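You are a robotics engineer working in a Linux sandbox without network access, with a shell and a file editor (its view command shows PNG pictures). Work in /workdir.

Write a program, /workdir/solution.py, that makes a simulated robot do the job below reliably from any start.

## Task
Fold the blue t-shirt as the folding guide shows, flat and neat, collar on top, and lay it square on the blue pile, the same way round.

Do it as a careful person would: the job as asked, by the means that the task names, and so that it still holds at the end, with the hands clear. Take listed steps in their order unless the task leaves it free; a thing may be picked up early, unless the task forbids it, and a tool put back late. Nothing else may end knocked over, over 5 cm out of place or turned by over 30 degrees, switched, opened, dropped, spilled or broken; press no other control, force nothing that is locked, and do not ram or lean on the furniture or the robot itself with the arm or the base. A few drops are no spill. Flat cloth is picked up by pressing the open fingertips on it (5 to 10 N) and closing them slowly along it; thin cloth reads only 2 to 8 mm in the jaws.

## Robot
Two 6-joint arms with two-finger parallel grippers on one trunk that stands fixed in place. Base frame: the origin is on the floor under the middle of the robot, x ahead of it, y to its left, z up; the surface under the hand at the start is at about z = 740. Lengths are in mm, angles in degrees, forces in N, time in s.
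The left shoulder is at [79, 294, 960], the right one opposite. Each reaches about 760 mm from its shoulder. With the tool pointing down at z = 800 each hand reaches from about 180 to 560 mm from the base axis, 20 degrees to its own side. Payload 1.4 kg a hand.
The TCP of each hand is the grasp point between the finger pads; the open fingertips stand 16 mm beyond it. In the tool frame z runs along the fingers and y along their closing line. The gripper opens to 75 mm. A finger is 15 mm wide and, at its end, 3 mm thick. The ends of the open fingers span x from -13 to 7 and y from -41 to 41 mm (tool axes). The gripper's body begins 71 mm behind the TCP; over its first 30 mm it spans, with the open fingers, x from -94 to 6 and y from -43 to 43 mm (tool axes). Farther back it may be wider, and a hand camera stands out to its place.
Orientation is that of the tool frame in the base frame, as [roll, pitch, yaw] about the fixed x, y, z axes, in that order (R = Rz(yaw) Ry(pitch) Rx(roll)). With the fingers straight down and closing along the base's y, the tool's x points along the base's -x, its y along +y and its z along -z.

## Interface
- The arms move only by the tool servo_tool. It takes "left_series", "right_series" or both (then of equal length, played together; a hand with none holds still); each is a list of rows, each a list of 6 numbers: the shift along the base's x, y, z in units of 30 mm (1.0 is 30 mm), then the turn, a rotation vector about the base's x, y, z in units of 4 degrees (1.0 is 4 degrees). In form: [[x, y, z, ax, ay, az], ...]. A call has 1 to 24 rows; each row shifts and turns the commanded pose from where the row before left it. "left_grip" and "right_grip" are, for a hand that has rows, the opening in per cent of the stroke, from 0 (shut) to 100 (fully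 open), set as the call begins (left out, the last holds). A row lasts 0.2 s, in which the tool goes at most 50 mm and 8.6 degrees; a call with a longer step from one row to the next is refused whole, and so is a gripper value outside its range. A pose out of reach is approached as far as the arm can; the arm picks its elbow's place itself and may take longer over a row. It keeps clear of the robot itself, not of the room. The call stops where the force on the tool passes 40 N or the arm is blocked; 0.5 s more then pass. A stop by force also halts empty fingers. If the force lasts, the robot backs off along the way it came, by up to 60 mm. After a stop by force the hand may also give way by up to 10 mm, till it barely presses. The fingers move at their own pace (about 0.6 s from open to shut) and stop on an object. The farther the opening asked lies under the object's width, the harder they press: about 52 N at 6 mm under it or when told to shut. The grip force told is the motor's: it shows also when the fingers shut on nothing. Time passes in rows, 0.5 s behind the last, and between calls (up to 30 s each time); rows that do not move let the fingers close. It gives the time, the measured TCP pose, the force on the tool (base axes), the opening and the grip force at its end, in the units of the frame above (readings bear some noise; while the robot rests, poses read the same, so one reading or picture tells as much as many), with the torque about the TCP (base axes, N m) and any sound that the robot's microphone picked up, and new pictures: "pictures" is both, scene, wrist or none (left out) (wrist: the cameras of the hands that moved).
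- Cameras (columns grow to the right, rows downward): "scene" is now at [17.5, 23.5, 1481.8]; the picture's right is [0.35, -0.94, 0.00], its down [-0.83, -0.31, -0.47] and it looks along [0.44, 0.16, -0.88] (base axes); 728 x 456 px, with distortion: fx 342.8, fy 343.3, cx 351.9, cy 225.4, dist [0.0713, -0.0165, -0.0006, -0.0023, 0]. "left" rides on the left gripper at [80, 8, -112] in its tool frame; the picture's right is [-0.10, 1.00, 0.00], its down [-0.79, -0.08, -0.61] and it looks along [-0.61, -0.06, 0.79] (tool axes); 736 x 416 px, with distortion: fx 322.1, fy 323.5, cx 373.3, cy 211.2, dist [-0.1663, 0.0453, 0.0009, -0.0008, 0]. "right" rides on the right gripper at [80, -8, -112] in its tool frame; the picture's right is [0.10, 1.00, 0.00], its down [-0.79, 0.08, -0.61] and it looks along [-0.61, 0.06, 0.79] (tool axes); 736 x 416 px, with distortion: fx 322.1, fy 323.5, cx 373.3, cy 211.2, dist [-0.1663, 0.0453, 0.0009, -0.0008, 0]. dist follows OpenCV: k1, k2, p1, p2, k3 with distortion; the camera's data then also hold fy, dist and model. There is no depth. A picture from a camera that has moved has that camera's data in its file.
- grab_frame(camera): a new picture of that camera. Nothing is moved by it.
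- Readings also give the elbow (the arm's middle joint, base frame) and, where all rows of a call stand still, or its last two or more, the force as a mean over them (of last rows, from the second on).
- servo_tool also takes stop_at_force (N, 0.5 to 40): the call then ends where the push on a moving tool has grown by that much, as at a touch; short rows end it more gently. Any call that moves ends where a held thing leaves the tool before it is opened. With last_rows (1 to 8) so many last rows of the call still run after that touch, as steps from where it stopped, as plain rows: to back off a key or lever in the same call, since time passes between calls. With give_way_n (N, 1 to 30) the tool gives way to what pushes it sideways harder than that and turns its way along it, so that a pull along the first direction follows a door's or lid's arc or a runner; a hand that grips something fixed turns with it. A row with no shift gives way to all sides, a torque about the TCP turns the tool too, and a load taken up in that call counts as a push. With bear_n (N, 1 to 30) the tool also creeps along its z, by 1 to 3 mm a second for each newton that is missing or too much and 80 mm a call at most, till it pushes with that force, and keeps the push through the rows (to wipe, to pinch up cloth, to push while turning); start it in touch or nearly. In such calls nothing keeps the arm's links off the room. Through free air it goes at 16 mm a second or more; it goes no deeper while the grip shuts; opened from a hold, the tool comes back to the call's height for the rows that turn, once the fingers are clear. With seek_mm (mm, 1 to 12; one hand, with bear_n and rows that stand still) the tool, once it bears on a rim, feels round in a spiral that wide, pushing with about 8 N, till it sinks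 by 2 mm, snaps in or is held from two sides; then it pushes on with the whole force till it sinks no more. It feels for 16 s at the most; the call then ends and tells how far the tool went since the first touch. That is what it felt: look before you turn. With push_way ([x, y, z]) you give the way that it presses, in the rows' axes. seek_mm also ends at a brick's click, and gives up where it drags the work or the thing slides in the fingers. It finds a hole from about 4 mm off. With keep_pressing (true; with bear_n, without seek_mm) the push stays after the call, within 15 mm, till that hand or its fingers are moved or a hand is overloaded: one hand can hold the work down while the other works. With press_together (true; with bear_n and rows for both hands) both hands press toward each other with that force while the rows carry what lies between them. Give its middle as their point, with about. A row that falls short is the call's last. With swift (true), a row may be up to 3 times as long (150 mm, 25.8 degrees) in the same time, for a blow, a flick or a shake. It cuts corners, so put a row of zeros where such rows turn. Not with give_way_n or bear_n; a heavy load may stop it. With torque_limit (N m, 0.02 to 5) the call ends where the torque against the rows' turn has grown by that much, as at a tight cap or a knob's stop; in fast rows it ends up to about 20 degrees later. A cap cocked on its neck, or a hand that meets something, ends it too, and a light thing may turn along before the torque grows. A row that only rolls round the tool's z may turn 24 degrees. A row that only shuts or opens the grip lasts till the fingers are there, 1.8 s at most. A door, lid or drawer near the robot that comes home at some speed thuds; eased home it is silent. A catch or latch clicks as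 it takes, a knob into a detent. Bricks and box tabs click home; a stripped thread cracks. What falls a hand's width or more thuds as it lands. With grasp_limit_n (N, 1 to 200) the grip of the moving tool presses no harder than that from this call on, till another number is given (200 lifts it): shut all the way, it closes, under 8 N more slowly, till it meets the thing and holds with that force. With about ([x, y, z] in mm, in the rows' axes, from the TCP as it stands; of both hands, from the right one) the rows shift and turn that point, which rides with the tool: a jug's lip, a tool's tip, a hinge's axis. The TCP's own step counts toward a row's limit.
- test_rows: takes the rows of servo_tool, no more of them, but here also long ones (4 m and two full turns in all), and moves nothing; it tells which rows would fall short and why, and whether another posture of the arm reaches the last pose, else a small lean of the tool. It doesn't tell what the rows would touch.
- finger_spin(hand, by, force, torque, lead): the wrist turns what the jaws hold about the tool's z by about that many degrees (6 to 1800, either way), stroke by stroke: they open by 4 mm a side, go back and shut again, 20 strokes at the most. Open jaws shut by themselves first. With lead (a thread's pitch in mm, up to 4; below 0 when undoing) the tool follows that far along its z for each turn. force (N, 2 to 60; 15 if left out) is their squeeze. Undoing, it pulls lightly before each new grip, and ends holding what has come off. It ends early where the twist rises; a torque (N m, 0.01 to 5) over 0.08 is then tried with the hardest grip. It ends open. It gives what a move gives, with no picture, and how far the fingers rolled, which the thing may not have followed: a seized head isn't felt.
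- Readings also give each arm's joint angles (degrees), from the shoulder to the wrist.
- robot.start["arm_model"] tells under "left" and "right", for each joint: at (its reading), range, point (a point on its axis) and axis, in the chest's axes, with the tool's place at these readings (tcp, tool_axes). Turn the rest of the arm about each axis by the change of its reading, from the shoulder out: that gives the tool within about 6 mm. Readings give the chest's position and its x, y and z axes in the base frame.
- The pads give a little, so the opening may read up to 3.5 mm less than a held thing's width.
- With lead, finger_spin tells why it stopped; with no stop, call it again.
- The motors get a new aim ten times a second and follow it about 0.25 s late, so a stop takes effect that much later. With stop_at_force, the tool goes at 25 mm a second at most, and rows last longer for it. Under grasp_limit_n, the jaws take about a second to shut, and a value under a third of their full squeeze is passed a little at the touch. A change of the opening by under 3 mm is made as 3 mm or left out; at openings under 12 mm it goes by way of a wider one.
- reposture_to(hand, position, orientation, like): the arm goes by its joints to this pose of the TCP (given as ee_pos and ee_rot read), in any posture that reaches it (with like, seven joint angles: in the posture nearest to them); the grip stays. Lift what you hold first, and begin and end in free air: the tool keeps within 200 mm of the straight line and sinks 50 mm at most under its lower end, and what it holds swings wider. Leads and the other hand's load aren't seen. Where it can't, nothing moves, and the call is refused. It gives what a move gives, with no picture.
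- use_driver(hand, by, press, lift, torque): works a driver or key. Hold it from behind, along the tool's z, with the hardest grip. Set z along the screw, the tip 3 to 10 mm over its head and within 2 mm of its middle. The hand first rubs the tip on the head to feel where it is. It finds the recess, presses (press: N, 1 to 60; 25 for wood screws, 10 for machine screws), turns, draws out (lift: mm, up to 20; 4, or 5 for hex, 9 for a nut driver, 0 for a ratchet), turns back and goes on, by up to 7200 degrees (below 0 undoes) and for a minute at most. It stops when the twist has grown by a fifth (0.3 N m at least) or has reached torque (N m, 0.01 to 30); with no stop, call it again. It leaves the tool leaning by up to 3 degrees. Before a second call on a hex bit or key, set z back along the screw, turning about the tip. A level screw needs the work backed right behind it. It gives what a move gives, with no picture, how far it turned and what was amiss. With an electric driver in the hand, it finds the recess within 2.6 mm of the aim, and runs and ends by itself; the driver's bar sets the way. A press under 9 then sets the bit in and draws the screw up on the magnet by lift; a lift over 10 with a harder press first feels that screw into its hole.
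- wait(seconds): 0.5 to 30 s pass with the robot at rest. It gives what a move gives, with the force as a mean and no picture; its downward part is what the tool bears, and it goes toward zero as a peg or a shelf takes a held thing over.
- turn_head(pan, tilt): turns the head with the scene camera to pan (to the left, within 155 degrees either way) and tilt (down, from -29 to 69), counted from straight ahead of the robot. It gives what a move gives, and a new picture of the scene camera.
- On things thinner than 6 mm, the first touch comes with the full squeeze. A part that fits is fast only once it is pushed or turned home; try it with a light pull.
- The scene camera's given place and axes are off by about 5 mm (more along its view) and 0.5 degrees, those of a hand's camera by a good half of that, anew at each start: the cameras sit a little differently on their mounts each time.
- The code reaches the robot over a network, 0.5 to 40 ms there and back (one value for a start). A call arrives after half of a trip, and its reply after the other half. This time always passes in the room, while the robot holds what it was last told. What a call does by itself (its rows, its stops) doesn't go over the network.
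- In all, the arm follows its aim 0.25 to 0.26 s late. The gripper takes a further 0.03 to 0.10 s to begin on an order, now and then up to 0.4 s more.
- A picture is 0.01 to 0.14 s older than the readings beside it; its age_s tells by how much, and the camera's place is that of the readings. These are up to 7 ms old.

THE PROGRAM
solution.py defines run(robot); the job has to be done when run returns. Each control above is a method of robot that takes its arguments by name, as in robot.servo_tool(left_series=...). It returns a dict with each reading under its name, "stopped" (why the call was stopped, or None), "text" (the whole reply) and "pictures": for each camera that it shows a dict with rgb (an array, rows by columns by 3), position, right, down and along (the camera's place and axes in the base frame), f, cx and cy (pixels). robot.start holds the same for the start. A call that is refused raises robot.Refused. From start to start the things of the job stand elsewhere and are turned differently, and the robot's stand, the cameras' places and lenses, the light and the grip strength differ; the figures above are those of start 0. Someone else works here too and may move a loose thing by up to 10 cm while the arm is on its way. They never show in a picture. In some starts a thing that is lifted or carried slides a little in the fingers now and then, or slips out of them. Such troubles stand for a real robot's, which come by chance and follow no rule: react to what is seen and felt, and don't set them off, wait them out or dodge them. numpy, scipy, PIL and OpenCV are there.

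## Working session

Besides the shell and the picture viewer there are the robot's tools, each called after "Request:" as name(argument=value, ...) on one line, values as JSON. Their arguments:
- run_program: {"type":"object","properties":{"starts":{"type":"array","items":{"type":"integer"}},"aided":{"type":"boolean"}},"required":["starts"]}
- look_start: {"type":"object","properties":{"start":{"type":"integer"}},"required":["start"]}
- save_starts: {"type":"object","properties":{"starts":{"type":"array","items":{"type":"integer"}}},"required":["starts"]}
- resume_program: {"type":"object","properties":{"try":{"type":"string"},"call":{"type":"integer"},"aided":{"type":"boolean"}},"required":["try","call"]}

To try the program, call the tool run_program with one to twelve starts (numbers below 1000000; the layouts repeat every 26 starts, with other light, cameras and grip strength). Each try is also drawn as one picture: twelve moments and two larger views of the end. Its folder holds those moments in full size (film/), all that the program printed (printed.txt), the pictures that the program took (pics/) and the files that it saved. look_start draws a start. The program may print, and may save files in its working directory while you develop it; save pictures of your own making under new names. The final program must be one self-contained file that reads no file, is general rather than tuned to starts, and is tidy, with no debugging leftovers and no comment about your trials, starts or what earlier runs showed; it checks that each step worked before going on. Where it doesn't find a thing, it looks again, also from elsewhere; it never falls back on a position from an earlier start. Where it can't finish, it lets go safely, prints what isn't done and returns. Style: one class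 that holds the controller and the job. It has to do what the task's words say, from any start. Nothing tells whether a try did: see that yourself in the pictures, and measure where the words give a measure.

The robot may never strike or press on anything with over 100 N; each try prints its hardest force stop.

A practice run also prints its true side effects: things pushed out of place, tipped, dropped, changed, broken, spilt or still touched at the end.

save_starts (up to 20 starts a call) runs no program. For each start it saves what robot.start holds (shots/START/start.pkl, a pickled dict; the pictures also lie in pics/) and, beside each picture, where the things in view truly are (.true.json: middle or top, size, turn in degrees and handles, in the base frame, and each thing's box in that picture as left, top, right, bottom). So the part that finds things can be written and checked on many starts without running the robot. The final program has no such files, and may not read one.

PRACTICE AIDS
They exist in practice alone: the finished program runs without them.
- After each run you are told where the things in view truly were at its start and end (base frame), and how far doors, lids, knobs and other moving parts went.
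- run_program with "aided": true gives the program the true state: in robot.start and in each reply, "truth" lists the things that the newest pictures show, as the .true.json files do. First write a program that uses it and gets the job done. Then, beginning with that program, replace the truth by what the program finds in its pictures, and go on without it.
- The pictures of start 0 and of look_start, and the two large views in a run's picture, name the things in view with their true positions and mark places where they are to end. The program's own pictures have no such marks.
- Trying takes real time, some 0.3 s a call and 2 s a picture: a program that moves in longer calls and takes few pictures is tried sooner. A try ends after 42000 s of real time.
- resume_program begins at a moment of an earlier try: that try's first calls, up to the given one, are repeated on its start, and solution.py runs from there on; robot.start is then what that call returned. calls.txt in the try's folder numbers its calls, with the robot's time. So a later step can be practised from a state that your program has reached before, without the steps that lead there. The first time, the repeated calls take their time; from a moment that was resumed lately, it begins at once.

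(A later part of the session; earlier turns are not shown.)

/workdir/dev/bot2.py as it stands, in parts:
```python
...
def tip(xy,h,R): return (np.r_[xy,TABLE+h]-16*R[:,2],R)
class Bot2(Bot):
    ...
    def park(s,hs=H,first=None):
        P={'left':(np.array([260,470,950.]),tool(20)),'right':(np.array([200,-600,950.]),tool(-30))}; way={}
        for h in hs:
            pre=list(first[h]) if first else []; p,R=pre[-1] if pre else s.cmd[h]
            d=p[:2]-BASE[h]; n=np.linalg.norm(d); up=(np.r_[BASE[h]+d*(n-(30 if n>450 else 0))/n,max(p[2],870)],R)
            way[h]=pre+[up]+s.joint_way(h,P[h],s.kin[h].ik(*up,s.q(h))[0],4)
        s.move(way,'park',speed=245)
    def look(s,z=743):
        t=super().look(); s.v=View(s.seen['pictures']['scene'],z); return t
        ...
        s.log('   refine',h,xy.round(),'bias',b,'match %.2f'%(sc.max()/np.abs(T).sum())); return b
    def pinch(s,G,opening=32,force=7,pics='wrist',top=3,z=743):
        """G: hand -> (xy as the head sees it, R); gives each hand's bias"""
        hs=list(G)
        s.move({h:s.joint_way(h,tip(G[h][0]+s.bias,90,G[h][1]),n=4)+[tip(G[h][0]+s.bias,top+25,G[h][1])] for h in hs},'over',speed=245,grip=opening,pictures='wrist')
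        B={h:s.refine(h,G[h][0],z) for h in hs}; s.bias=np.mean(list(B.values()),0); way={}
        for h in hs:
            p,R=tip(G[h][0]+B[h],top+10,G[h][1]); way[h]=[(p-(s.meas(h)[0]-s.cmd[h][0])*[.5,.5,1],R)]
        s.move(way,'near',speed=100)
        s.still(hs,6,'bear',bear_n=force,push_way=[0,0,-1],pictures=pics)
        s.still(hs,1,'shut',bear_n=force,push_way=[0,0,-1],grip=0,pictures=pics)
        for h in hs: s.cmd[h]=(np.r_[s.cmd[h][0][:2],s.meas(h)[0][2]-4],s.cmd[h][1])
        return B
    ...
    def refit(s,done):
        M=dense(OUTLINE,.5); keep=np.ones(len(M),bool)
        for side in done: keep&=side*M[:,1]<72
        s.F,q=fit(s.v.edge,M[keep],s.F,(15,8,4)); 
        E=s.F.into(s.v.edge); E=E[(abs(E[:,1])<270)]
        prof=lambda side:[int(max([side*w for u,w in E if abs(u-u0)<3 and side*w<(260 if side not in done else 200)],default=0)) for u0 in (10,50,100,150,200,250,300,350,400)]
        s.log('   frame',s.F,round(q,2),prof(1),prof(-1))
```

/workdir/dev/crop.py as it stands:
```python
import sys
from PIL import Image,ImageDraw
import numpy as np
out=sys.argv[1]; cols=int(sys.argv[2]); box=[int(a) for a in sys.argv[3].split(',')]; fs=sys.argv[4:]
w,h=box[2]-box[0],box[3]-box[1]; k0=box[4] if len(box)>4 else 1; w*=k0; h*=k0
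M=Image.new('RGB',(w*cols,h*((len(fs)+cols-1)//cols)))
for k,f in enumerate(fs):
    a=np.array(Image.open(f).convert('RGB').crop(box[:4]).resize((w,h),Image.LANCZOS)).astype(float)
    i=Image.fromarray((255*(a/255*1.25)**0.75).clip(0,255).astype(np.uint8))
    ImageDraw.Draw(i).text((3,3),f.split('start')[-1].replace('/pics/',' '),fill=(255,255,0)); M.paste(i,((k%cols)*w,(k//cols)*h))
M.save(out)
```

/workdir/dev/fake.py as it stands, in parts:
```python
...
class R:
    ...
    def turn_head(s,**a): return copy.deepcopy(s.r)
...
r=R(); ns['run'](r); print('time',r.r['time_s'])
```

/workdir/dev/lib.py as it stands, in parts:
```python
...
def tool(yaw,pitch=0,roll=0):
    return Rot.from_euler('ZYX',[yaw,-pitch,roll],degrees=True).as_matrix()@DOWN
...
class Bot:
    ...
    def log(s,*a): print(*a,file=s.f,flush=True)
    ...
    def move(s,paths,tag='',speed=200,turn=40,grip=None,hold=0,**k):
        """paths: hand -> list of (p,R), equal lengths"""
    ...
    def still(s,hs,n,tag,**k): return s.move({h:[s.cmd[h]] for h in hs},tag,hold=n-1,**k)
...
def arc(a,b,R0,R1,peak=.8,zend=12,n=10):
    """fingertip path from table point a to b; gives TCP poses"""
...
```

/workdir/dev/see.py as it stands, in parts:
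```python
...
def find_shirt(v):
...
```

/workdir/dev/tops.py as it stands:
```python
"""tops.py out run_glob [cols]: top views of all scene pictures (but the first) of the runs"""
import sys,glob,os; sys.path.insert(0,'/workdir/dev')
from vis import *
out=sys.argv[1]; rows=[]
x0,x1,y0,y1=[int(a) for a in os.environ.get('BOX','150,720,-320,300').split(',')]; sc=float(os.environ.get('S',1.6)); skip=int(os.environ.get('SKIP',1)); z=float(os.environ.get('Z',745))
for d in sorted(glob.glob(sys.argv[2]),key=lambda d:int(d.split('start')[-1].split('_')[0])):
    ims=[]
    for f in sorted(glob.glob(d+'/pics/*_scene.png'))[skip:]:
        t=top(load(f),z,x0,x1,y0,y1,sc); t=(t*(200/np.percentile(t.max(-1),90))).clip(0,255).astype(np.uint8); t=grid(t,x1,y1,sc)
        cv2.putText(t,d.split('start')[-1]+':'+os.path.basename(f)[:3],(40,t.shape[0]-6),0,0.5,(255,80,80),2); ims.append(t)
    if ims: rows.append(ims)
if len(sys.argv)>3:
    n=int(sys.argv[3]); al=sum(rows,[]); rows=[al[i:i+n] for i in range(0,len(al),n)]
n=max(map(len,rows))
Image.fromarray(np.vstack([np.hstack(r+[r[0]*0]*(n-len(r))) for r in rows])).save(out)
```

Request:
run_program(starts=[11,37,63,89,115,141], aided=true)

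```text
start 11: the program ran to its end; ended at 110 s after 63 calls; force stops 3, the hardest at 50 N; side effects: none; picture: runs/007_start11/film.png
truly, at the start (base frame, mm): blue t-shirt middle [480.0, 39.0, 742.0], its own corners (two of the hem, then the upper outer ends) [[244.0, -123.0, 742.0], [252.0, 210.0, 742.0], [600.0, 289.0, 743.0], [589.0, -216.0, 743.0]], the middle of its top edge [682.0, 34.0, 742.0], 100% lying open; folded blue t-shirt middle [410.0, -320.0, 792.0], turned -84.0 degrees; folded blue t-shirt middle [416.0, -321.0, 771.0], turned -83.0 degrees; folded blue t-shirt middle [421.0, -316.0, 750.0], turned -85.0 degrees
truly, at the end (base frame, mm): blue t-shirt middle [610.0, 38.0, 755.0], its own corners (two of the hem, then the upper outer ends) [[542.0, -9.0, 769.0], [413.0, 94.0, 752.0], [665.0, 9.0, 745.0], [656.0, 76.0, 776.0]], the middle of its top edge [730.0, 60.0, 742.0], 37% lying open; folded blue t-shirt middle [379.0, -344.0, 792.0], turned -98.0 degrees; folded blue t-shirt middle [416.0, -321.0, 771.0], turned -83.0 degrees; folded blue t-shirt middle [421.0, -316.0, 750.0], turned -85.0 degrees

start 37: the program ran to its end; ended at 125 s after 75 calls; force stops 0; side effects: none; picture: runs/007_start37/film.png
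truly, at the start (base frame, mm): blue t-shirt middle [480.0, 39.0, 742.0], its own corners (two of the hem, then the upper outer ends) [[244.0, -123.0, 742.0], [252.0, 210.0, 742.0], [600.0, 289.0, 743.0], [589.0, -216.0, 743.0]], the middle of its top edge [682.0, 34.0, 742.0], 100% lying open; folded blue t-shirt middle [410.0, -320.0, 792.0], turned -84.0 degrees; folded blue t-shirt middle [416.0, -321.0, 771.0], turned -83.0 degrees; folded blue t-shirt middle [421.0, -316.0, 750.0], turned -85.0 degrees
truly, at the end (base frame, mm): blue t-shirt middle [455.0, 48.0, 747.0], its own corners (two of the hem, then the upper outer ends) [[256.0, -82.0, 749.0], [263.0, 204.0, 745.0], [550.0, 3.0, 759.0], [572.0, 86.0, 764.0]], the middle of its top edge [653.0, 42.0, 742.0], 59% lying open; folded blue t-shirt middle [410.0, -320.0, 792.0], turned -84.0 degrees; folded blue t-shirt middle [416.0, -321.0, 771.0], turned -83.0 degrees; folded blue t-shirt middle [421.0, -316.0, 750.0], turned -85.0 degrees

start 63: the program crashed; ended at 81 s after 49 calls; force stops 0; side effects: none; picture: runs/007_start63/film.png
truly, at the start (base frame, mm): blue t-shirt middle [480.0, 39.0, 742.0], its own corners (two of the hem, then the upper outer ends) [[244.0, -123.0, 742.0], [252.0, 210.0, 742.0], [600.0, 289.0, 743.0], [589.0, -216.0, 743.0]], the middle of its top edge [682.0, 34.0, 742.0], 100% lying open; folded blue t-shirt middle [410.0, -320.0, 792.0], turned -84.0 degrees; folded blue t-shirt middle [416.0, -321.0, 771.0], turned -83.0 degrees; folded blue t-shirt middle [421.0, -316.0, 750.0], turned -85.0 degrees
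truly, at the end (base frame, mm): blue t-shirt middle [460.0, 23.0, 746.0], its own corners (two of the hem, then the upper outer ends) [[253.0, 4.0, 758.0], [267.0, 192.0, 747.0], [555.0, -3.0, 771.0], [547.0, -189.0, 742.0]], the middle of its top edge [664.0, 46.0, 742.0], 70% lying open; folded blue t-shirt middle [410.0, -320.0, 792.0], turned -84.0 degrees; folded blue t-shirt middle [416.0, -321.0, 771.0], turned -83.0 degrees; folded blue t-shirt middle [421.0, -316.0, 750.0], turned -85.0 degrees
solution.py:240: RuntimeWarning: Mean of empty slice.
  L=E[(d>18)&(d<80)&(E[:,0]<c[0]-.5*d)]; mid=L.mean(0); t=np.linalg.svd(L-mid)[2][0]; t*=-np.sign(t[0])
  ret = um.true_divide(
  r = _umath_linalg.det(a, signature=signature)
Traceback (most recent call last):
  File "solution.py", line 295, in run
    sides(b,*[(99,104),(99,104),(97,102),(101,106),(99,104),(99,104)][v])
    ~~~~~^^^^^^^^^^^^^^^^^^^^^^^^^^^^^^^^^^^^^^^^^^^^^^^^^^^^^^^^^^^^^^^^
  File "solution.py", line 291, in sides
    ok=b.side_fold(h,side,a,n,F(u,side*(2*Wc-w)),m@F.M,peak=.9,zend=25,lean=4+4*k); b.look(); b.refit(done)
  File "solution.py", line 223, in side_fold
    if s.ok(h,[tip(g+s.bias,z,tool(y0,p0)) for z in (30,0)]) is not None: break
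       ~~~~^^^^^^^^^^^^^^^^^^^^^^^^^^^^^^^^^^^^^^^^^^^^^^^^^
  File "solution.py", line 180, in ok
    q,e=s.kin[h].ik(p,R,q)
        ~~~~~~~~~~~^^^^^^^
  File "solution.py", line 25, in ik
    e=np.r_[p-pp,200*Rot.from_matrix(R@RR.T).as_rotvec()]
                     ~~~~~~~~~~~~~~~^^^^^^^^
  File "scipy/spatial/transform/_rotation.pyx", line 1159, in scipy.spatial.transform._rotation.Rotation.from_matrix
numpy.linalg.LinAlgError: SVD did not converge

start 89: the program ran to its end; ended at 137 s after 84 calls; force stops 1, the hardest at 58 N; side effects: none; picture: runs/007_start89/film.png
truly, at the start (base frame, mm): blue t-shirt middle [480.0, 39.0, 742.0], its own corners (two of the hem, then the upper outer ends) [[244.0, -123.0, 742.0], [251.0, 210.0, 742.0], [600.0, 289.0, 743.0], [589.0, -216.0, 743.0]], the middle of its top edge [682.0, 35.0, 742.0], 100% lying open; folded blue t-shirt middle [410.0, -320.0, 792.0], turned -84.0 degrees; folded blue t-shirt middle [416.0, -321.0, 771.0], turned -83.0 degrees; folded blue t-shirt middle [421.0, -315.0, 750.0], turned -85.0 degrees
truly, at the end (base frame, mm): blue t-shirt middle [465.0, 36.0, 747.0], its own corners (two of the hem, then the upper outer ends) [[258.0, 4.0, 754.0], [266.0, 191.0, 745.0], [568.0, -9.0, 751.0], [581.0, 61.0, 775.0]], the middle of its top edge [664.0, 40.0, 742.0], 59% lying open

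start 115: the program ran to its end; ended at 116 s after 70 calls; force stops 0; side effects: none; picture: runs/007_start115/film.png
truly, at the start (base frame, mm): blue t-shirt middle [480.0, 39.0, 742.0], its own corners (two of the hem, then the upper outer ends) [[244.0, -123.0, 742.0], [252.0, 210.0, 742.0], [600.0, 289.0, 743.0], [589.0, -216.0, 743.0]], the middle of its top edge [682.0, 34.0, 742.0], 100% lying open; folded blue t-shirt middle [410.0, -320.0, 792.0], turned -84.0 degrees; folded blue t-shirt middle [416.0, -321.0, 771.0], turned -83.0 degrees; folded blue t-shirt middle [421.0, -316.0, 750.0], turned -85.0 degrees
truly, at the end (base frame, mm): blue t-shirt middle [446.0, 10.0, 754.0], its own corners (two of the hem, then the upper outer ends) [[485.0, -41.0, 778.0], [338.0, -25.0, 764.0], [483.0, -20.0, 752.0], [509.0, 37.0, 781.0]], the middle of its top edge [594.0, 19.0, 742.0], 40% lying open; folded blue t-shirt middle [410.0, -320.0, 792.0], turned -84.0 degrees; folded blue t-shirt middle [416.0, -321.0, 771.0], turned -83.0 degrees; folded blue t-shirt middle [421.0, -316.0, 750.0], turned -85.0 degrees

start 141: the program ran to its end; ended at 146 s after 87 calls; force stops 0; side effects: family pile was pushed out of place; picture: runs/007_start141/film.png
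truly, at the start (base frame, mm): blue t-shirt middle [480.0, 39.0, 742.0], its own corners (two of the hem, then the upper outer ends) [[244.0, -123.0, 742.0], [252.0, 210.0, 742.0], [600.0, 289.0, 743.0], [589.0, -216.0, 743.0]], the middle of its top edge [682.0, 34.0, 742.0], 100% lying open; folded blue t-shirt middle [410.0, -320.0, 792.0], turned -84.0 degrees; folded blue t-shirt middle [416.0, -321.0, 771.0], turned -83.0 degrees; folded blue t-shirt middle [421.0, -316.0, 750.0], turned -85.0 degrees
truly, at the end (base frame, mm): blue t-shirt middle [365.0, 81.0, 752.0], its own corners (two of the hem, then the upper outer ends) [[229.0, 123.0, 745.0], [442.0, 198.0, 762.0], [391.0, 78.0, 760.0], [449.0, -140.0, 742.0]], the middle of its top edge [485.0, 124.0, 742.0], 51% lying open; folded blue t-shirt middle [381.0, -400.0, 771.0], turned -99.0 degrees; folded blue t-shirt middle [369.0, -322.0, 792.0], turned -108.0 degrees; folded blue t-shirt middle [398.0, -374.0, 750.0], turned -97.0 degrees
solution.py:206: RuntimeWarning: invalid value encountered in scalar divide
  s.log('   refine',h,xy.round(),'bias',b,'match %.2f'%(sc.max()/np.abs(T).sum())); return b
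```

```bash
cd /workdir; SKIP=2 S=2.2 BOX=180,740,-330,330 python3 dev/tops.py /tmp/a.png 'runs/007_*'; for s in 11 37 63 89 115 141; do echo == $s; grep -E "shut|EMPTY|frame|fold|!|hem|neck  |force|block" runs/007_start$s/log.txt | grep -v look| cut -c1-200; done
```

```text
== 11
   frame Frame(247.6,43.0,-0.54) 1.0 [164, 164, 164, 163, 164, 205, 237, 243, 155] [164, 164, 163, 164, 164, 205, 236, 245, 157]
   fold left [269. 206.] [268.  92.] -1 -20 -1 -20 0
7 shut l t 11.8 [271.7 212.6 758.1] off [-4.5  0.1 -9.1] [0.3 1.7 0.3] F [1.5, 0.7, 8.3] w 0.0  real 88 
EMPTY
   frame Frame(241.1,58.9,-2.43) 1.0 [165, 163, 164, 163, 164, 203, 236, 239, 153] [163, 163, 162, 163, 163, 204, 235, 243, 157]
   fold left [268. 221.] [263. 107.] -2 -20 -2 -20 0
14 shut l t 21.5 [273.9 230.1 758.3] off [ -1.4   1.3 -10.6] [ 0.5  0.5 -0.1] F [0.4, 1.2, 4.4] w 0.0  real 161 
EMPTY
   frame Frame(241.0,58.5,-2.35) 0.99 [162, 162, 163, 163, 164, 203, 236, 239, 152] [161, 163, 162, 163, 163, 204, 236, 242, 157]
   fold left [268. 221.] [263. 107.] -2 -20 -2 -20 0
21 shut l t 31.2 [274.1 230.1 757.9] off [ 0.2  1.8 -7.6] [0.3 0.4 0. ] F [0.7, -0.3, 1.2] w 0.0  real 261 
EMPTY
   frame Frame(241.2,58.6,-2.38) 0.99 [162, 162, 163, 163, 164, 205, 236, 239, 153] [161, 163, 162, 163, 163, 204, 236, 242, 157]
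   fold left [554. 280.] [557.  29.] 30 10 -34 20 0
28 shut l t 41.3 [558.3 278.7 756.2] off [ 0.8 -1.5 -8.1] [-0.5 -0.2  0. ] F [2.8, 0.9, 10.3] w 1.6  real 350 
   ! left hand out of reach, approached as far as the arm can: row 4 (row 4: the arm can't take that pose from this posture; short by 7.0 mm and 0.0 degrees)
   frame Frame(241.4,62.6,-1.67) 0.86 [113, 151, 126, 100, 96, 91, 93, 94, 91] [164, 164, 164, 164, 166, 206, 236, 244, 154]
   fold right [ 257. -101.] [260.  13.] -2 -20 -2 -20 0
37 shut r t 57.6 [252.6 -91.2 756.1] off [ -4.2   1.7 -11.7] [ 0.6  1.6 -0.3] F [-0.2, -0.1, 6.3] w 1.5  real 584 
   frame Frame(233.2,68.6,-2.65) 0.85 [112, 131, 110, 91, 90, 88, 91, 90, 88] [101, 105, 110, 114, 123, 193, -90, 199, 137]
   fold right [ 509. -164.] [550.  70.] -44 0 29 40 0
46 shut r t 73.9 [ 512.7 -158.3  758.3] off [  3.9   3.9 -11.1] [ 1.1 -0.4 -0.1] F [0.6, 0.6, 7.7] w 2.0  real 798 
   frame Frame(232.3,82.3,-4.75) 0.68 [105, 118, 100, 83, 83, 84, 87, 88, 86] [108, 114, 115, 112, 109, 107, 107, 110, 109]
   hem sides {1: np.float64(120.3815486859962), -1: np.float64(-114.49312372484377)}
   ! right hand out of reach, approached as far as the arm can: row 2 (row 2: the arm would meet the robot's body; short by 12.0 mm and 0.0 degrees)
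54 bear l t 92.7 [237.2 183.3 758.3] off [ -2.1   0.8 -21.6] [0.1 0.5 0.4] F [-1.8, 3.9, 13.9] w 29.4 stopped in row 6 (left hand): the force on the tool passed its limit at 50 N (the readings are fro
54 bear r t 92.7 [219.7   2.4 768.7] off [11.6 -7.  -5. ] [-0.  -0.2  0.4] F [-1.0, -1.9, 8.1] w 29.7 stopped in row 6 (left hand): the force on the tool passed its limit at 50 N (the readings are fro
55 shut l t 94.3 [236.  183.2 755.1] off [-1.2 -0.1 -3.2] [-0.3  0.4  0.2] F [-2.8, 3.9, 11.7] w 0.0 stopped in row 1 (left hand): the force on the tool passed its limit at 48 N (the readings are from
55 shut r t 94.3 [223.    5.3 769.6] off [3.3 2.9 0.9] [ 0.6 -0.8 -0.4] F [-1.5, -0.9, 4.3] w 2.6 stopped in row 1 (left hand): the force on the tool passed its limit at 48 N (the readings are from af
   ! right hand out of reach, approached as far as the arm can: row 2 (row 2: the arm would meet the robot's body; short by 11.0 mm and 0.0 degrees)
58 arc l t 97.8 [423.5 162.4 754.5] off [-220.4   30.2  -31.6] [-1.1 -3.1  5.1] F [-0.7, 2.4, 9.2] w 0.0 stopped in row 10 (left hand): the force on the tool passed its limit at 48 N (the readings are
58 arc r t 97.8 [432.5  15.6 770.3] off [-196.3   64.6  -15.8] [ 8.5 -9.9 -2.5] F [1.5, 2.4, 3.3] w 2.3 stopped in row 10 (left hand): the force on the tool passed its limit at 48 N (the readings are 
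   ! right hand out of reach, approached as far as the arm can: row 1 (row 1: the arm can't take that pose from this posture; short by 0.0 mm and 3.0 degrees)
   ! left hand out of reach, approached as far as the arm can: row 6 (row 6: the arm can't take that pose from this posture; short by 12.0 mm and 0.0 degrees)
== 37
   frame Frame(242.1,43.6,-1.25) 1.0 [163, 164, 164, 163, 163, 201, 235, 241, 151] [163, 164, 163, 163, 163, 204, 235, 241, 155]
   fold left [266. 206.] [263.  92.] -1 -20 -1 -20 0
7 shut l t 11.6 [270.1 208.4 758. ] off [ -3.8   0.9 -10.1] [ 0.2  1.4 -0. ] F [2.0, 0.6, 9.6] w 0.0  real 86 
EMPTY
   frame Frame(234.9,59.1,-2.90) 0.99 [163, 162, 163, 163, 162, 201, 233, 239, 150] [163, 163, 162, 162, 163, 202, 234, 241, 153]
   fold left [263. 221.] [257. 107.] -3 -20 -3 -20 0
14 shut l t 21.9 [267.4 224.  757.8] off [ -3.8  -1.2 -10.9] [0.1 1.2 0.1] F [1.8, -0.1, 9.0] w 0.0  real 183 
EMPTY
   frame Frame(230.3,67.4,-3.59) 0.99 [164, 163, 162, 162, 163, 202, 233, 238, 149] [163, 163, 163, 163, 161, 202, 234, 241, 153]
   fold left [260. 229.] [253. 115.] -4 -20 -4 -20 0
21 shut l t 31.6 [269.  234.8 759.4] off [ 0.4  2.  -8.8] [ 0.4  0.2 -0.1] F [-0.4, 0.0, 2.5] w 0.0  real 247 
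EMPTY
   frame Frame(230.4,67.4,-3.59) 0.99 [164, 163, 162, 162, 163, 202, 235, 238, 149] [163, 163, 163, 163, 161, 202, 234, 241, 153]
   fold left [547. 281.] [545.  31.] 28 0 -35 20 0
28 shut l t 42.0 [555.  278.1 755.5] off [ -0.2  -1.9 -11.7] [-0.6  0.1  0.2] F [2.8, 1.3, 8.9] w 2.2  real 331 
   frame Frame(229.9,72.0,-2.35) 0.71 [90, 152, 122, 97, 84, 86, 88, 92, 87] [163, 164, 165, 165, 166, 205, 236, 245, 154]
   fold right [243. -92.] [248.  22.] -2 -20 -2 -20 0
37 shut r t 58.6 [243.3 -78.3 756.4] off [ -4.6   0.5 -10.3] [ 0.5  1.5 -0.4] F [-0.2, -0.7, 8.1] w 0.0  real 591 
EMPTY
   frame Frame(225.2,67.6,-1.93) 0.96 [105, 142, 115, 93, 89, 89, 89, 91, 86] [164, 165, 164, 166, 164, 206, 237, 243, 154]
   fold right [240. -96.] [244.  18.] -2 -20 -2 -20 0
44 shut r t 71.4 [237.4 -84.1 756.2] off [ -5.   -0.1 -13.4] [ 0.2  1.6 -0.2] F [0.9, -0.1, 9.1] w 0.0  real 718 
EMPTY
   frame Frame(218.3,60.1,-1.29) 0.9 [102, 143, 117, 94, 91, 91, 90, 91, 86] [164, 165, 165, 164, 165, 205, 236, 242, 154]
   fold right [ 235. -103.] [237.  11.] -1 -20 -1 -20 0
51 shut r t 84.3 [231.8 -93.3 756.6] off [ -5.8   0.1 -10.4] [ 0.6  1.5 -0.3] F [0.9, -1.1, 8.5] w 0.0  real 819 
EMPTY
   frame Frame(216.4,56.0,-0.67) 0.92 [101, 141, 114, 92, 90, 90, 89, 90, 86] [166, 164, 164, 165, 166, 206, 237, 243, 154]
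   fold right [ 519. -185.] [533.  69.] -32 0 30 30 0
58 shut r t 96.5 [ 524.9 -171.   757.9] off [ -1.1   2.4 -10.7] [ 1.1 -0.1  0. ] F [2.9, -0.2, 10.5] w 2.2  real 907 
   frame Frame(222.1,55.5,0.56) 0.56 [104, 140, 111, 87, 83, 83, 81, 80, 72] [123, 147, 110, 103, 100, 99, 101, 103, 102]
   hem sides {1: np.float64(118.29586468141056), -1: -92}
67 shut l t 115.0 [239.4 176.7 755.8] off [ -1.4  -1.5 -21.1] [-0.1  0.5 -0.1] F [-1.8, 2.8, 13.2] w 0.0  real 1223 
67 shut r t 115.0 [233.  -22.4 762.2] off [ -5.7  -4.5 -15. ] [-0.   0.6  0.1] F [-0.8, -1.5, 8.4] w 0.0  real 1223 
   ! right hand out of reach, approached as far as the arm can: row 11 (row 11: joint 4 at its end (1 is at the shoulder); short by 8.0 mm and 0.0 degrees)
   ! right hand out of reach, approached as far as the arm can: row 2 (row 2: joint 4 at its end (1 is at the shoulder); short by 6.0 mm and 0.0 degrees)
   ! left hand out of reach, approached as far as the arm can: row 7 (row 7: joint 4 at its end (1 is at the shoulder); short by 11.0 mm and 1.0 degrees)
== 63
   frame Frame(248.8,47.1,-1.50) 1.0 [164, 165, 165, 165, 165, 207, 236, 248, 158] [165, 165, 166, 164, 164, 205, 238, 246, 158]
   fold left [273. 210.] [270.  92.] -1 0 -1 0 0
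7 shut l t 12.2 [275.5 207.9 755.8] off [ -0.1   1.  -13.4] [ 0.1 -0.  -0.1] F [0.3, 0.7, 12.0] w 0.0  real 79 
EMPTY
   frame Frame(246.3,55.8,-2.70) 1.0 [165, 165, 165, 164, 165, 205, 237, 244, 158] [165, 166, 165, 164, 165, 206, 238, 245, 158]
   fold left [274. 218.] [268. 100.] -3 0 -3 0 0
14 shut l t 22.3 [275.1 215.2 755.6] off [ -1.3  -0.  -13. ] [0.1 0.4 0.1] F [2.2, 0.3, 10.7] w 0.0  real 156 
EMPTY
   frame Frame(245.8,58.1,-3.02) 1.0 [166, 165, 165, 165, 164, 204, 237, 241, 158] [165, 165, 165, 164, 164, 207, 237, 244, 157]
   fold left [274. 220.] [268. 102.] -3 0 -3 0 0
21 shut l t 32.8 [274.7 221.3 755.2] off [ -1.8   1.1 -12.6] [0.1 0.4 0.3] F [1.0, 1.2, 11.8] w 0.0  real 222 
EMPTY
   frame Frame(245.7,57.9,-2.98) 1.0 [165, 165, 165, 164, 164, 204, 237, 242, 158] [165, 165, 165, 164, 164, 207, 237, 244, 157]
   fold left [563. 279.] [561.  21.] 30 10 -34 30 0
28 shut l t 42.9 [562.7 273.7 755.9] off [-1.7 -2.1 -9.8] [-0.3  0.2  0. ] F [-2.4, 0.6, 7.9] w 2.2  real 295 
   frame Frame(244.4,58.9,-1.23) 0.97 [116, 152, 120, 95, 93, 90, 91, 89, 86] [163, 164, 164, 165, 165, 206, 237, 245, 155]
   fold right [ 261. -104.] [263.  14.] -1 -20 -1 -20 0
37 shut r t 59.3 [256.9 -96.3 755.3] off [ -5.5   3.3 -14.5] [ 0.7  1.8 -0.4] F [1.8, -0.7, 9.4] w 0.0  real 549 
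EMPTY
   frame Frame(237.5,54.4,-1.00) 1.0 [118, 142, 112, 96, 94, 92, 93, 89, 86] [165, 164, 165, 164, 165, 206, 238, 244, 155]
   fold right [ 255. -109.] [257.   9.] -1 -20 -1 -20 0
44 shut r t 71.5 [ 250.  -101.   755.9] off [ -6.5   2.5 -16. ] [ 0.6  1.6 -0.5] F [0.9, -0.2, 7.2] w 1.4  real 664 
   frame Frame(231.8,49.0,-0.17) 1.0 [113, 138, 107, 93, 92, 91, 89, 87, 84] [98, 99, 107, 110, 114, 190, -89, 194, 131]
== 89
   frame Frame(254.3,35.9,-2.13) 1.0 [164, 164, 164, 164, 165, 206, 237, 247, 158] [164, 164, 164, 164, 165, 205, 237, 245, 156]
   fold left [280. 198.] [276.  88.] -2 0 -2 0 0
7 shut l t 11.8 [272.8 208.  755.9] off [ -0.6  -0.4 -12.3] [ 0.2 -0.   0. ] F [0.0, 0.6, 9.9] w 0.0  real 80 
EMPTY
   frame Frame(253.6,38.6,-2.46) 1.0 [164, 163, 163, 164, 163, 204, 237, 243, 157] [164, 164, 164, 164, 163, 204, 237, 242, 158]
   fold left [281. 201.] [276.  91.] -2 0 -2 0 0
14 shut l t 21.9 [272.1 211.3 755.7] off [-0.4 -0.5 -9.8] [ 0.1  0.2 -0.1] F [-0.6, 0.2, 9.9] w 0.0  real 158 
EMPTY
   frame Frame(253.5,39.0,-2.54) 1.0 [165, 164, 165, 164, 163, 204, 237, 242, 157] [164, 164, 165, 164, 163, 205, 237, 244, 158]
   fold left [281. 201.] [276.  91.] -3 0 -3 0 0
21 shut l t 31.9 [270.9 215.4 755.1] off [ -2.4   1.3 -10.6] [ 0.3  0.5 -0.1] F [0.8, 2.4, 11.1] w 0.0  real 249 
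EMPTY
   frame Frame(253.4,38.9,-2.54) 1.0 [164, 163, 163, 164, 163, 205, 237, 243, 157] [164, 164, 163, 164, 163, 204, 237, 244, 157]
   fold left [570. 263.] [569.  13.] 30 10 -34 20 0
28 shut l t 42.0 [560.  270.6 756.1] off [ 0.9 -2.8 -8.7] [-0.5 -0.2 -0.3] F [-2.6, 0.1, 7.9] w 2.1  real 332 
   ! left hand out of reach, approached as far as the arm can: row 4 (row 4: the arm can't take that pose from this posture; short by 8.0 mm and 0.0 degrees)
   frame Frame(253.4,43.0,-1.38) 0.96 [117, 148, 119, 97, 93, 92, 91, 90, 86] [164, 164, 165, 165, 165, 206, 236, 243, 153]
   fold right [ 270. -120.] [272. -11.] -1 -20 -1 -20 0
37 shut r t 58.0 [ 262.3 -103.8  754.9] off [ -4.9   1.3 -11.6] [ 0.8  2.  -0.3] F [3.1, 1.9, 10.0] w 0.0  real 574 
EMPTY
   frame Frame(247.3,37.4,-0.75) 0.99 [120, 143, 113, 98, 95, 93, 92, 88, 84] [166, 164, 165, 164, 165, 205, 237, 245, 156]
   fold right [ 265. -126.] [267. -16.] -1 -20 -1 -20 0
44 shut r t 70.0 [ 257.4 -110.2  755.5] off [ -3.5  -0.2 -13.5] [ 0.4  1.5 -0.4] F [1.4, -0.7, 9.0] w 1.5  real 689 
   frame Frame(240.5,31.5,-0.04) 0.99 [118, 139, 109, 94, 91, 90, 88, 87, 82] [96, 100, 107, 113, 125, 196, -88, -87, 137]
   fold right [ 464. -242.] [557.  44.] 8 0 31 30 0
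51 near r t 83.0 [ 455.3 -228.6  808. ] off [ -8.4 -16.   55.5] [-1.3  0.3  0.2] F [2.6, 1.1, 17.7] w 28.3 stopped in row 2 (right hand): the force on the tool passed its limit at 58 N (the readings a
53 shut r t 85.7 [ 454.7 -232.3  810.4] off [-0.6 -3.7  2.4] [-0.9  0.2  0.1] F [-1.0, -1.4, 8.4] w 0.0  real 817 
EMPTY
   frame Frame(240.5,31.5,-0.06) 1.0 [118, 141, 109, 94, 91, 90, 90, 87, 82] [95, 100, 107, 113, 125, 194, -88, 199, 136]
   fold right [ 470. -234.] [557.  43.] 9 0 31 40 0
60 shut r t 97.3 [ 470.7 -207.1  760.8] off [-3.5  5.8 -3.7] [ 1.9  0.8 -0.4] F [-3.6, 0.4, 3.6] w 0.0  real 856 
EMPTY
   frame Frame(240.7,31.0,0.16) 1.0 [117, 141, 111, 94, 92, 89, 89, 86, 81] [95, 100, 107, 113, 126, 196, -88, 199, 135]
   fold right [ 526. -191.] [557.  44.] -41 0 31 40 0
67 shut r t 109.3 [ 524.2 -177.   759.4] off [-3.7  2.3 -6.4] [ 1.5  0.  -0.2] F [2.8, -1.0, 8.7] w 2.1  real 929 
   frame Frame(240.8,31.5,0.31) 0.74 [116, 140, 110, 93, 90, 88, 86, 83, 78] [96, 100, 104, 105, 107, 107, 108, 112, 114]
   hem sides {1: 92, -1: np.float64(-99.20632119103861)}
   ! left hand out of reach, approached as far as the arm can: row 16 (row 16: the arm would meet the other arm; short by 21.0 mm and 4.0 degrees)
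   ! right hand out of reach, approached as far as the arm can: row 16 (row 16: the arm would meet the other arm; short by 10.0 mm and 1.0 degrees)
   ! left hand out of reach, approached as far as the arm can: row 1 (row 1: the arm would meet the other arm; short by 15.0 mm and 0.0 degrees)
76 shut l t 125.9 [256.6 148.5 824.3] off [ 26.6  25.6 101.1] [0.3 1.1 3.7] F [-0.1, 0.2, 0.7] w 0.0  real 1089 
76 shut r t 125.9 [243.3 -50.8 813.5] off [ 12.3 -20.9  98.3] [ 0.5  1.5 -0.9] F [-0.7, -1.5, 0.0] w 0.0  real 1089 
   ! right hand out of reach, approached as far as the arm can: row 11 (row 11: joint 4 at its end (1 is at the shoulder); short by 4.0 mm and 0.0 degrees)
   ! right hand out of reach, approached as far as the arm can: row 1 (row 1: joint 4 at its end (1 is at the shoulder); short by 15.0 mm and 0.0 degrees)
== 115
   frame Frame(245.0,43.5,-1.37) 1.0 [163, 163, 162, 164, 163, 205, 236, 243, 155] [164, 163, 164, 164, 163, 204, 235, 243, 154]
   fold left [269. 206.] [266.  92.] -1 -20 -1 -20 0
7 shut l t 10.9 [269.7 210.8 758. ] off [-5.1  0.4 -8.5] [0.1 1.7 0.3] F [1.1, -0.5, 7.9] w 0.0  real 89 
EMPTY
   frame Frame(238.3,56.6,-2.65) 1.0 [163, 163, 162, 163, 163, 204, 235, 241, 152] [164, 163, 163, 163, 163, 204, 234, 241, 153]
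   fold left [266. 218.] [261. 105.] -3 -20 -3 -20 0
14 shut l t 20.9 [267.6 224.7 757.6] off [ -4.9   1.1 -11. ] [-0.1  1.1  0. ] F [1.8, 0.8, 8.0] w 0.0  real 161 
EMPTY
   frame Frame(238.2,56.3,-2.57) 1.0 [163, 162, 162, 162, 162, 204, 234, 241, 155] [164, 163, 163, 163, 163, 204, 235, 240, 154]
   fold left [266. 218.] [260. 104.] -3 -20 -3 -20 0
21 shut l t 30.4 [269.5 225.8 757.6] off [ -2.1   2.4 -11. ] [ 0.2  0.4 -0.2] F [0.5, 1.0, 3.3] w 0.0  real 242 
EMPTY
   frame Frame(238.2,56.5,-2.60) 0.99 [163, 161, 162, 162, 162, 204, 234, 241, 155] [164, 163, 163, 163, 163, 204, 235, 240, 154]
   fold left [556. 279.] [553.  26.] 29 10 -34 20 0
28 shut l t 40.5 [558.9 281.1 756.1] off [-0.7  1.1 -9.8] [-0.3 -0.1 -0.3] F [0.5, 0.7, 7.7] w 2.0  real 326 
   frame Frame(236.3,58.4,0.04) 0.93 [111, 153, 128, 104, 97, 92, 92, 91, 86] [163, 164, 165, 165, 165, 207, 237, 244, 154]
   fold right [ 256. -105.] [256.   9.] 0 -20 0 -20 0
37 shut r t 57.3 [252.9 -95.8 755.5] off [ -4.3   0.8 -11.8] [ 0.4  1.6 -0.4] F [1.1, -0.2, 8.7] w 0.0  real 578 
EMPTY
   frame Frame(229.1,48.4,1.14) 0.99 [114, 145, 123, 101, 97, 95, 94, 91, 87] [164, 164, 165, 165, 164, 206, 237, 242, 155]
   fold right [ 252. -114.] [250.  -0.] 1 -20 1 -20 0
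44 shut r t 69.2 [ 251.9 -106.6  755.9] off [ -2.3   0.6 -13.2] [ 0.4  1.  -0.3] F [1.9, -0.2, 6.4] w 1.4  real 687 
   ! stopped in row 4 (right hand): the held thing left the tool; the commanded pose is now the measured one
   frame Frame(222.8,42.0,2.19) 0.93 [113, 136, 114, 94, 93, 91, 90, 88, 85] [165, 168, 170, 170, 169, 168, -90, -88, 159]
   fold right [ 540. -186.] [538.  70.] -29 0 33 40 0
53 shut r t 85.0 [ 551.8 -180.4  760.4] off [ 1.9  2.8 -7.3] [ 0.8 -0.1 -0.1] F [3.7, 0.1, 9.5] w 1.7  real 802 
   frame Frame(223.3,49.6,1.06) 0.59 [110, 129, 107, 90, 87, 85, 84, 82, 78] [96, 152, 129, 103, 102, 102, 104, 107, 107]
   hem sides {1: np.float64(126.4376211785354), -1: np.float64(-117.508658783561)}
   ! left hand out of reach, approached as far as the arm can: row 18 (row 18: the arm would meet the robot's body; short by 9.0 mm and 0.0 degrees)
   ! left hand out of reach, approached as far as the arm can: row 1 (row 1: the arm would meet the robot's body; short by 12.0 mm and 0.0 degrees)
   ! right hand out of reach, approached as far as the arm can: row 1 (row 1: the arm would meet the robot's body; short by 9.0 mm and 0.0 degrees)
62 shut l t 103.5 [231.3 152.3 766.8] off [14.6 -1.5  4.1] [-1.2 -1.   0.7] F [1.4, 0.2, 4.5] w 0.0  real 1083 
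62 shut r t 103.5 [234.4 -31.4 768. ] off [17.3  2.6 -5.7] [ 1.6 -0.8 -0.1] F [-2.5, -0.9, 10.5] w 1.7  real 1083 
   ! right hand out of reach, approached as far as the arm can: row 17 (row 17: the arm can't take that pose from this posture; short by 8.0 mm and 0.0 degrees)
   ! right hand out of reach, approached as far as the arm can: row 1 (row 1: the arm can't take that pose from this posture; short by 15.0 mm and 0.0 degrees)
== 141
   frame Frame(247.0,37.0,-1.07) 0.99 [162, 163, 162, 162, 163, 201, 235, 242, 153] [162, 163, 162, 163, 162, 203, 235, 242, 151]
   fold left [270. 200.] [268.  86.] -1 0 -1 0 0
7 shut l t 11.7 [269.  215.1 758.8] off [  0.9   0.3 -10.8] [ 0.1 -0.1  0.2] F [0.4, -0.6, 0.9] w 0.0  real 51 
EMPTY
   frame Frame(246.9,37.0,-1.05) 0.99 [162, 163, 162, 162, 163, 203, 235, 242, 151] [162, 163, 162, 163, 162, 203, 235, 242, 151]
   fold left [270. 200.] [268.  86.] -1 -20 -1 -20 0
14 shut l t 21.4 [270.2 219.1 757.1] off [ 0.3  2.5 -8.1] [ 0.8  0.1 -0.6] F [1.7, -0.1, 3.9] w 0.0  real 113 
EMPTY
   frame Frame(246.9,37.0,-1.07) 0.99 [161, 161, 162, 162, 163, 203, 235, 241, 150] [162, 163, 162, 163, 162, 203, 235, 242, 151]
   fold left [270. 200.] [268.  86.] -1 -20 -1 -20 0
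21 shut l t 31.0 [270.5 216.3 757.1] off [-0.8  0.9 -6.9] [ 0.4  0.2 -0.4] F [1.1, 1.5, 2.9] w 0.0  real 195 
EMPTY
   frame Frame(246.8,37.5,-1.13) 0.95 [159, 160, 161, 161, 162, 202, 235, 239, 151] [163, 164, 163, 163, 162, 203, 235, 242, 151]
   fold left [557. 267.] [563.  15.] 31 10 -32 20 0
28 shut l t 41.1 [556.8 274.2 756.2] off [ 0.7 -1.8 -5.1] [-0.3 -0.2 -0.2] F [-4.3, -0.1, 7.7] w 1.4  real 288 
   ! left hand out of reach, approached as far as the arm can: row 4 (row 4: the arm can't take that pose from this posture; short by 20.0 mm and 0.0 degrees)
   frame Frame(244.0,39.0,0.67) 0.77 [101, 152, 129, 104, 96, 94, 95, 96, 94] [163, 164, 164, 165, 165, 203, 237, 245, 154]
   fold right [ 266. -124.] [265. -10.] 1 -20 1 -20 0
37 shut r t 61.8 [ 263.7 -108.2  754.9] off [ -5.3   1.1 -11.4] [ 0.5  2.  -0.4] F [1.7, 1.3, 9.7] w 0.0  real 600 
EMPTY
   frame Frame(240.6,35.9,0.44) 0.9 [113, 143, 123, 100, 99, 98, 96, 97, 94] [165, 163, 165, 166, 164, 205, 236, 244, 154]
   fold right [ 262. -127.] [261. -13.] 0 -20 0 -20 0
44 shut r t 73.8 [ 260.  -114.2  755.5] off [ -3.6  -1.2 -13.5] [ 0.4  1.4 -0.3] F [0.7, -0.4, 9.4] w 0.0  real 726 
EMPTY
   frame Frame(230.3,18.8,2.53) 0.94 [111, 144, 124, 100, 100, 97, 97, 96, 94] [163, 165, 165, 165, 165, 207, 237, 242, 154]
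   fold right [ 257. -143.] [252. -29.] 3 -20 3 -20 0
51 shut r t 85.7 [ 256.5 -133.   755.1] off [ -3.4  -1.6 -13.9] [-0.1  1.4 -0.4] F [1.9, -0.7, 8.6] w 0.0  real 829 
EMPTY
   frame Frame(226.6,11.5,3.36) 0.92 [112, 144, 122, 100, 100, 98, 97, 97, 94] [165, 164, 164, 166, 166, 257, 238, 243, 153]
   fold right [ 484. -232.] [541.  46.] 4 0 35 30 0
58 shut r t 97.1 [ 481.4 -208.6  772.2] off [-0.9 -4.3 16.8] [-0.9  0.8  0.1] F [-2.0, -1.1, 4.2] w 0.0  real 873 
EMPTY
   frame Frame(227.8,7.9,3.58) 0.89 [116, 148, 125, 103, 103, 101, 99, 99, 97] [161, 161, 161, 161, 163, 199, -99, -99, 148]
   fold right [ 493. -231.] [543.  44.] -6 0 35 40 0
65 shut r t 109.2 [ 484.4 -212.9  755.2] off [ -0.1  -1.5 -12. ] [-0.5  0.2 -0.3] F [2.4, 0.4, 4.7] w 0.0  real 912 
EMPTY
   frame Frame(228.1,4.9,3.76) 0.82 [119, 151, 130, 105, 105, 103, 101, 101, 98] [159, 158, 158, 159, 160, 198, -101, -101, 146]
   fold right [ 451. -244.] [543.  42.] -13 0 35 30 0
72 shut r t 120.3 [ 441.3 -227.   766.2] off [-0.   2.6 -0.7] [ 0.9 -0.3 -0.6] F [0.8, 0.7, 1.2] w 0.0  real 943 
EMPTY
   frame Frame(228.3,-0.7,4.43) 0.89 [121, 156, 134, 109, 108, 106, 103, 103, 100] [153, 153, 154, 155, 156, 199, -103, -102, 139]
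   hem sides {1: 92, -1: -92}
79 shut l t 132.9 [224.7 111.7 761.3] off [ -6.1  -2.4 -32.8] [-0.5  1.4  0.3] F [3.0, 2.4, 6.5] w 1.2  real 1093 
79 shut r t 132.9 [249.3 -76.8 760.7] off [-2.3  0.  -8. ] [ 0.2  0.3 -0.2] F [0.3, -0.7, 7.1] w 0.0  real 1093 
```

View /tmp/a.png

```text
read_image /tmp/a.png failed: ret.returncode=1, ret.stderr=b'convert: the picture is 4200x1530 pixels; each side may be at most 4096\n'
```

```bash
cd /workdir; ls runs/007_start11/pics | head -40 | tr '\n' ' '; python3 dev/crop.py /tmp/a.png 4 220,130,520,330,1 runs/007_start11/pics/00[68]_left.png runs/007_start37/pics/00[68]_left.png runs/007_start63/pics/00[68]_left.png runs/007_start89/pics/00[68]_left.png runs/007_start141/pics/00[68]_left.png runs/006_start102/pics/00[68]_left.png; python3 -c "
from PIL import Image; i=Image.open('/tmp/a.png'); i.resize((int(i.width*1.5),int(i.height*1.5)),Image.LANCZOS).save('/tmp/a.png')"
```

```text
000_left.json 000_left.png 000_right.json 000_right.png 000_scene.json 000_scene.png 002_scene.json 002_scene.png 003_scene.json 003_scene.png 004_left.json 004_left.png 006_left.json 006_left.png 008_left.json 008_left.png 011_scene.json 011_scene.png 012_left.json 012_left.png 014_left.json 014_left.png 016_left.json 016_left.png 019_scene.json 019_scene.png 020_left.json 020_left.png 022_left.json 022_left.png 024_left.json 024_left.png 027_scene.json 027_scene.png 028_left.json 028_left.png 030_left.json 030_left.png 032_left.json 032_left.png 
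```

View /tmp/a.png

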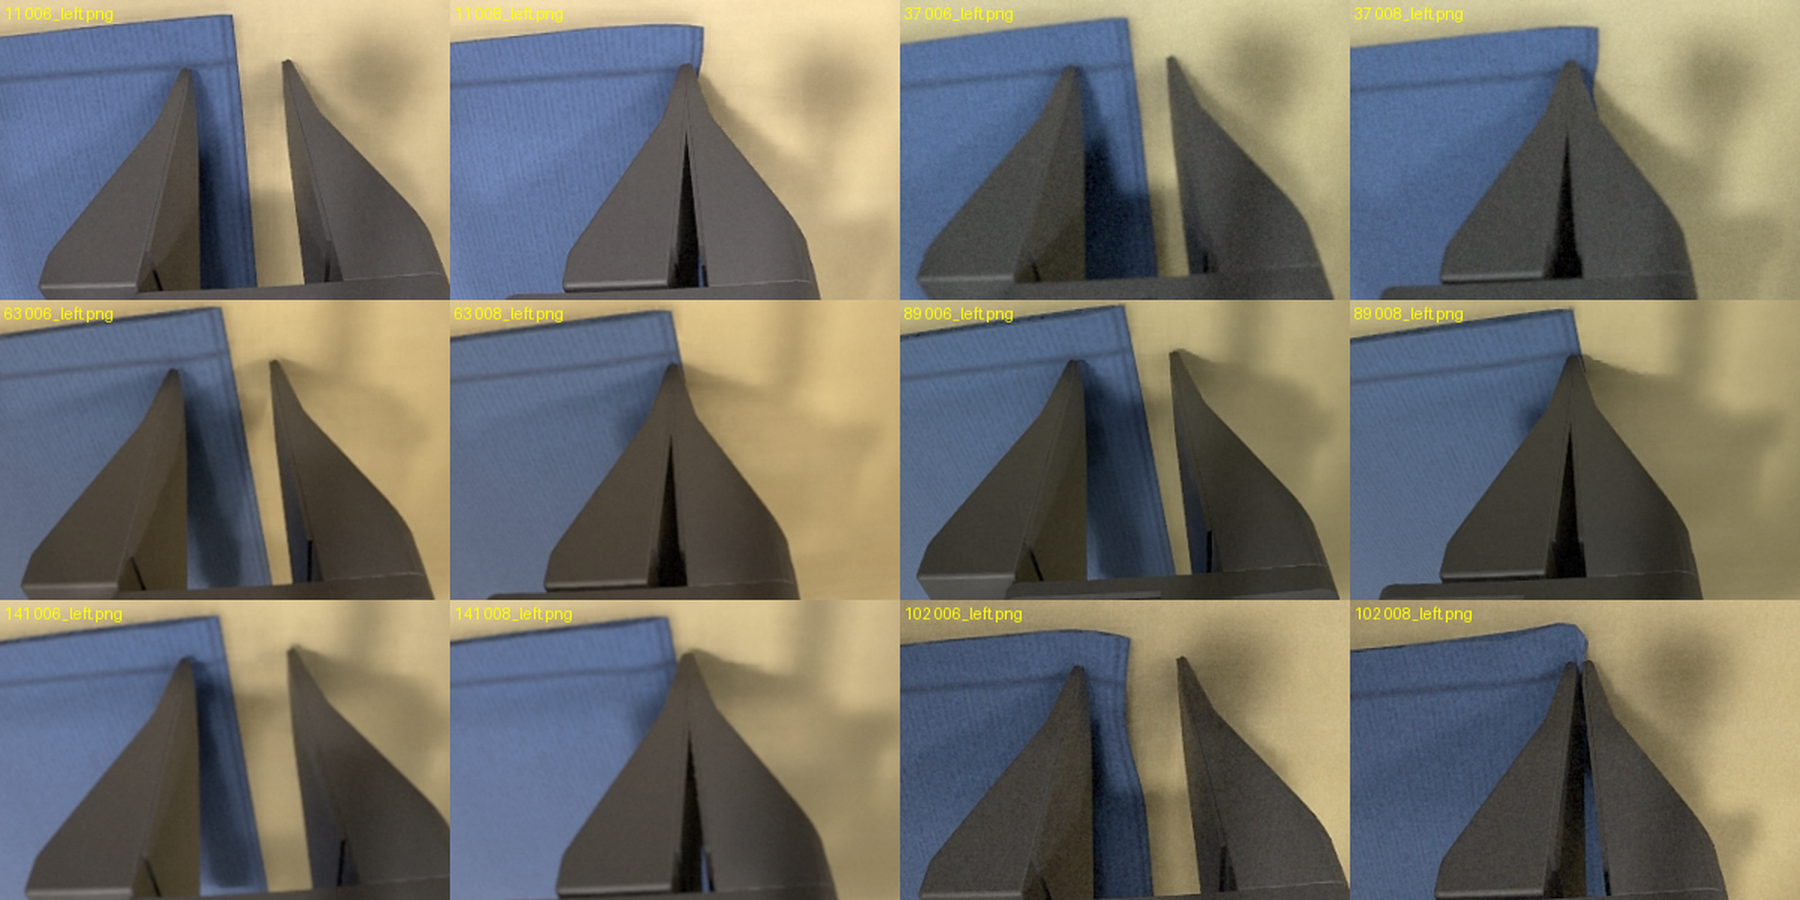

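```bash
cd /workdir/dev; python3 - <<'E'
s=open('bot2.py').read()
s=s.replace("def pinch(s,G,opening=32,force=7,pics='wrist',top=3,z=743):","def pinch(s,G,opening=32,force=7,pics='wrist',top=3,z=743,slow=False):")
s=s.replace("""        s.still(hs,1,'shut',bear_n=force,push_way=[0,0,-1],grip=0,pictures=pics)
""","""        if slow: s.still(hs,6,'slow',bear_n=force,push_way=[0,0,-1],grip=0,grasp_limit_n=5); s.still(hs,2,'shut',grip=0,grasp_limit_n=200,pictures=pics)
        else: s.still(hs,1,'shut',bear_n=force,push_way=[0,0,-1],grip=0,pictures=pics)
""")
open('bot2.py','w').write(s)
E
cat > e4.py <<'E'
VAR={'A':(22,36,0,7,0),'B':(22,36,-6,7,0),'C':(29,42,0,7,0),'D':(35,30,0,7,0),'E':(16,28,-6,7,0),'F':(22,36,0,13,0),'G':(22,36,0,7,1),'H':(29,42,-5,7,1)}
def run(robot):
    b=Bot2(robot); v=b.start//26; names=list(VAR)
    b.park(); b.r=robot.turn_head(pan=-8,tilt=62); b.n+=1
    b.look(); b.F,q=find_shirt(b.v); b.refit([]); F=b.F; S={'left':1,'right':-1}
    for i,u in enumerate((190,105,20)):
        n=names[(v+3*i)%8]; bite,op,lean,force,slow=VAR[n]
        G={h:(F(u,S[h]*(165-bite+op/2)),tool(F.a,0,-S[h]*lean)) for h in H}
        B=b.pinch(G,op,force,slow=slow); w=[b.r[h+'_gripper_width'] for h in H]
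        print('RES',n,u,w); b.log('RES',n,u,w)
        if i<2:
            b.still(H,1,'open',grip=op); b.move({h:[tip(G[h][0]+B[h],40,G[h][1])] for h in H},'up',pictures='wrist')
    for h in H:
        if b.r[h+'_gripper_width']>.6:
            s=S[h]; back=(35,20)[(v+(h=='left'))%2]; e=F(20,s*(198-165+min(bite,29)))+B[h]; R1=tool(F.a,0,s*back)
            b.move({h:arc(G[h][0]+B[h],e,G[h][1],R1,.8,16)},'arc',speed=200,pictures='wrist')
            b.still([h],1,'open',grip=16)
            b.move({h:[tip(e-s*F.V*(bite+4),16,R1),tip(e-s*F.V*(bite+4),76,R1)]},'sweep',speed=150,pictures='wrist')
        else: b.move({h:[tip(G[h][0]+B[h],40,G[h][1])]},'up',grip=30)
        b.park([h])
    b.look()
E
cat lib.py see.py bot2.py e4.py > ../solution.py; for s in 11 37; do python3 fake.py $s /workdir/runs/007_start11/pics/003_scene.png 2>&1 | tail -7;  done
```

```text
unreachable right [268.  44. 833.] [ 60.  80.  14.  88. 106.  65.] 96
unreachable right [268.  44. 874.] [ 60.  78.   4.  88. 106.  65.] 143
unreachable right [306.  26. 878.] [ 55.  70.  18.  88. 108.  61.] 150
unreachable right [343.   9. 883.] [ 50.  68.  20.  88. 109.  57.] 128
unreachable right [381.  -9. 887.] [ 45.  66.  24.  88. 108.  53.] 73
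unreachable right [418. -26. 891.] [ 40.  61.  32.  88. 107.  49.] 18
time 42.199999999999996
RES B 190 [2.5, 2.5]
RES E 105 [2.5, 2.5]
RES H 20 [2.5, 2.5]
unreachable right [268.  40. 874.] [ 57.  57.  48.  88. 100.  60.] 25
time 42.19999999999999
```

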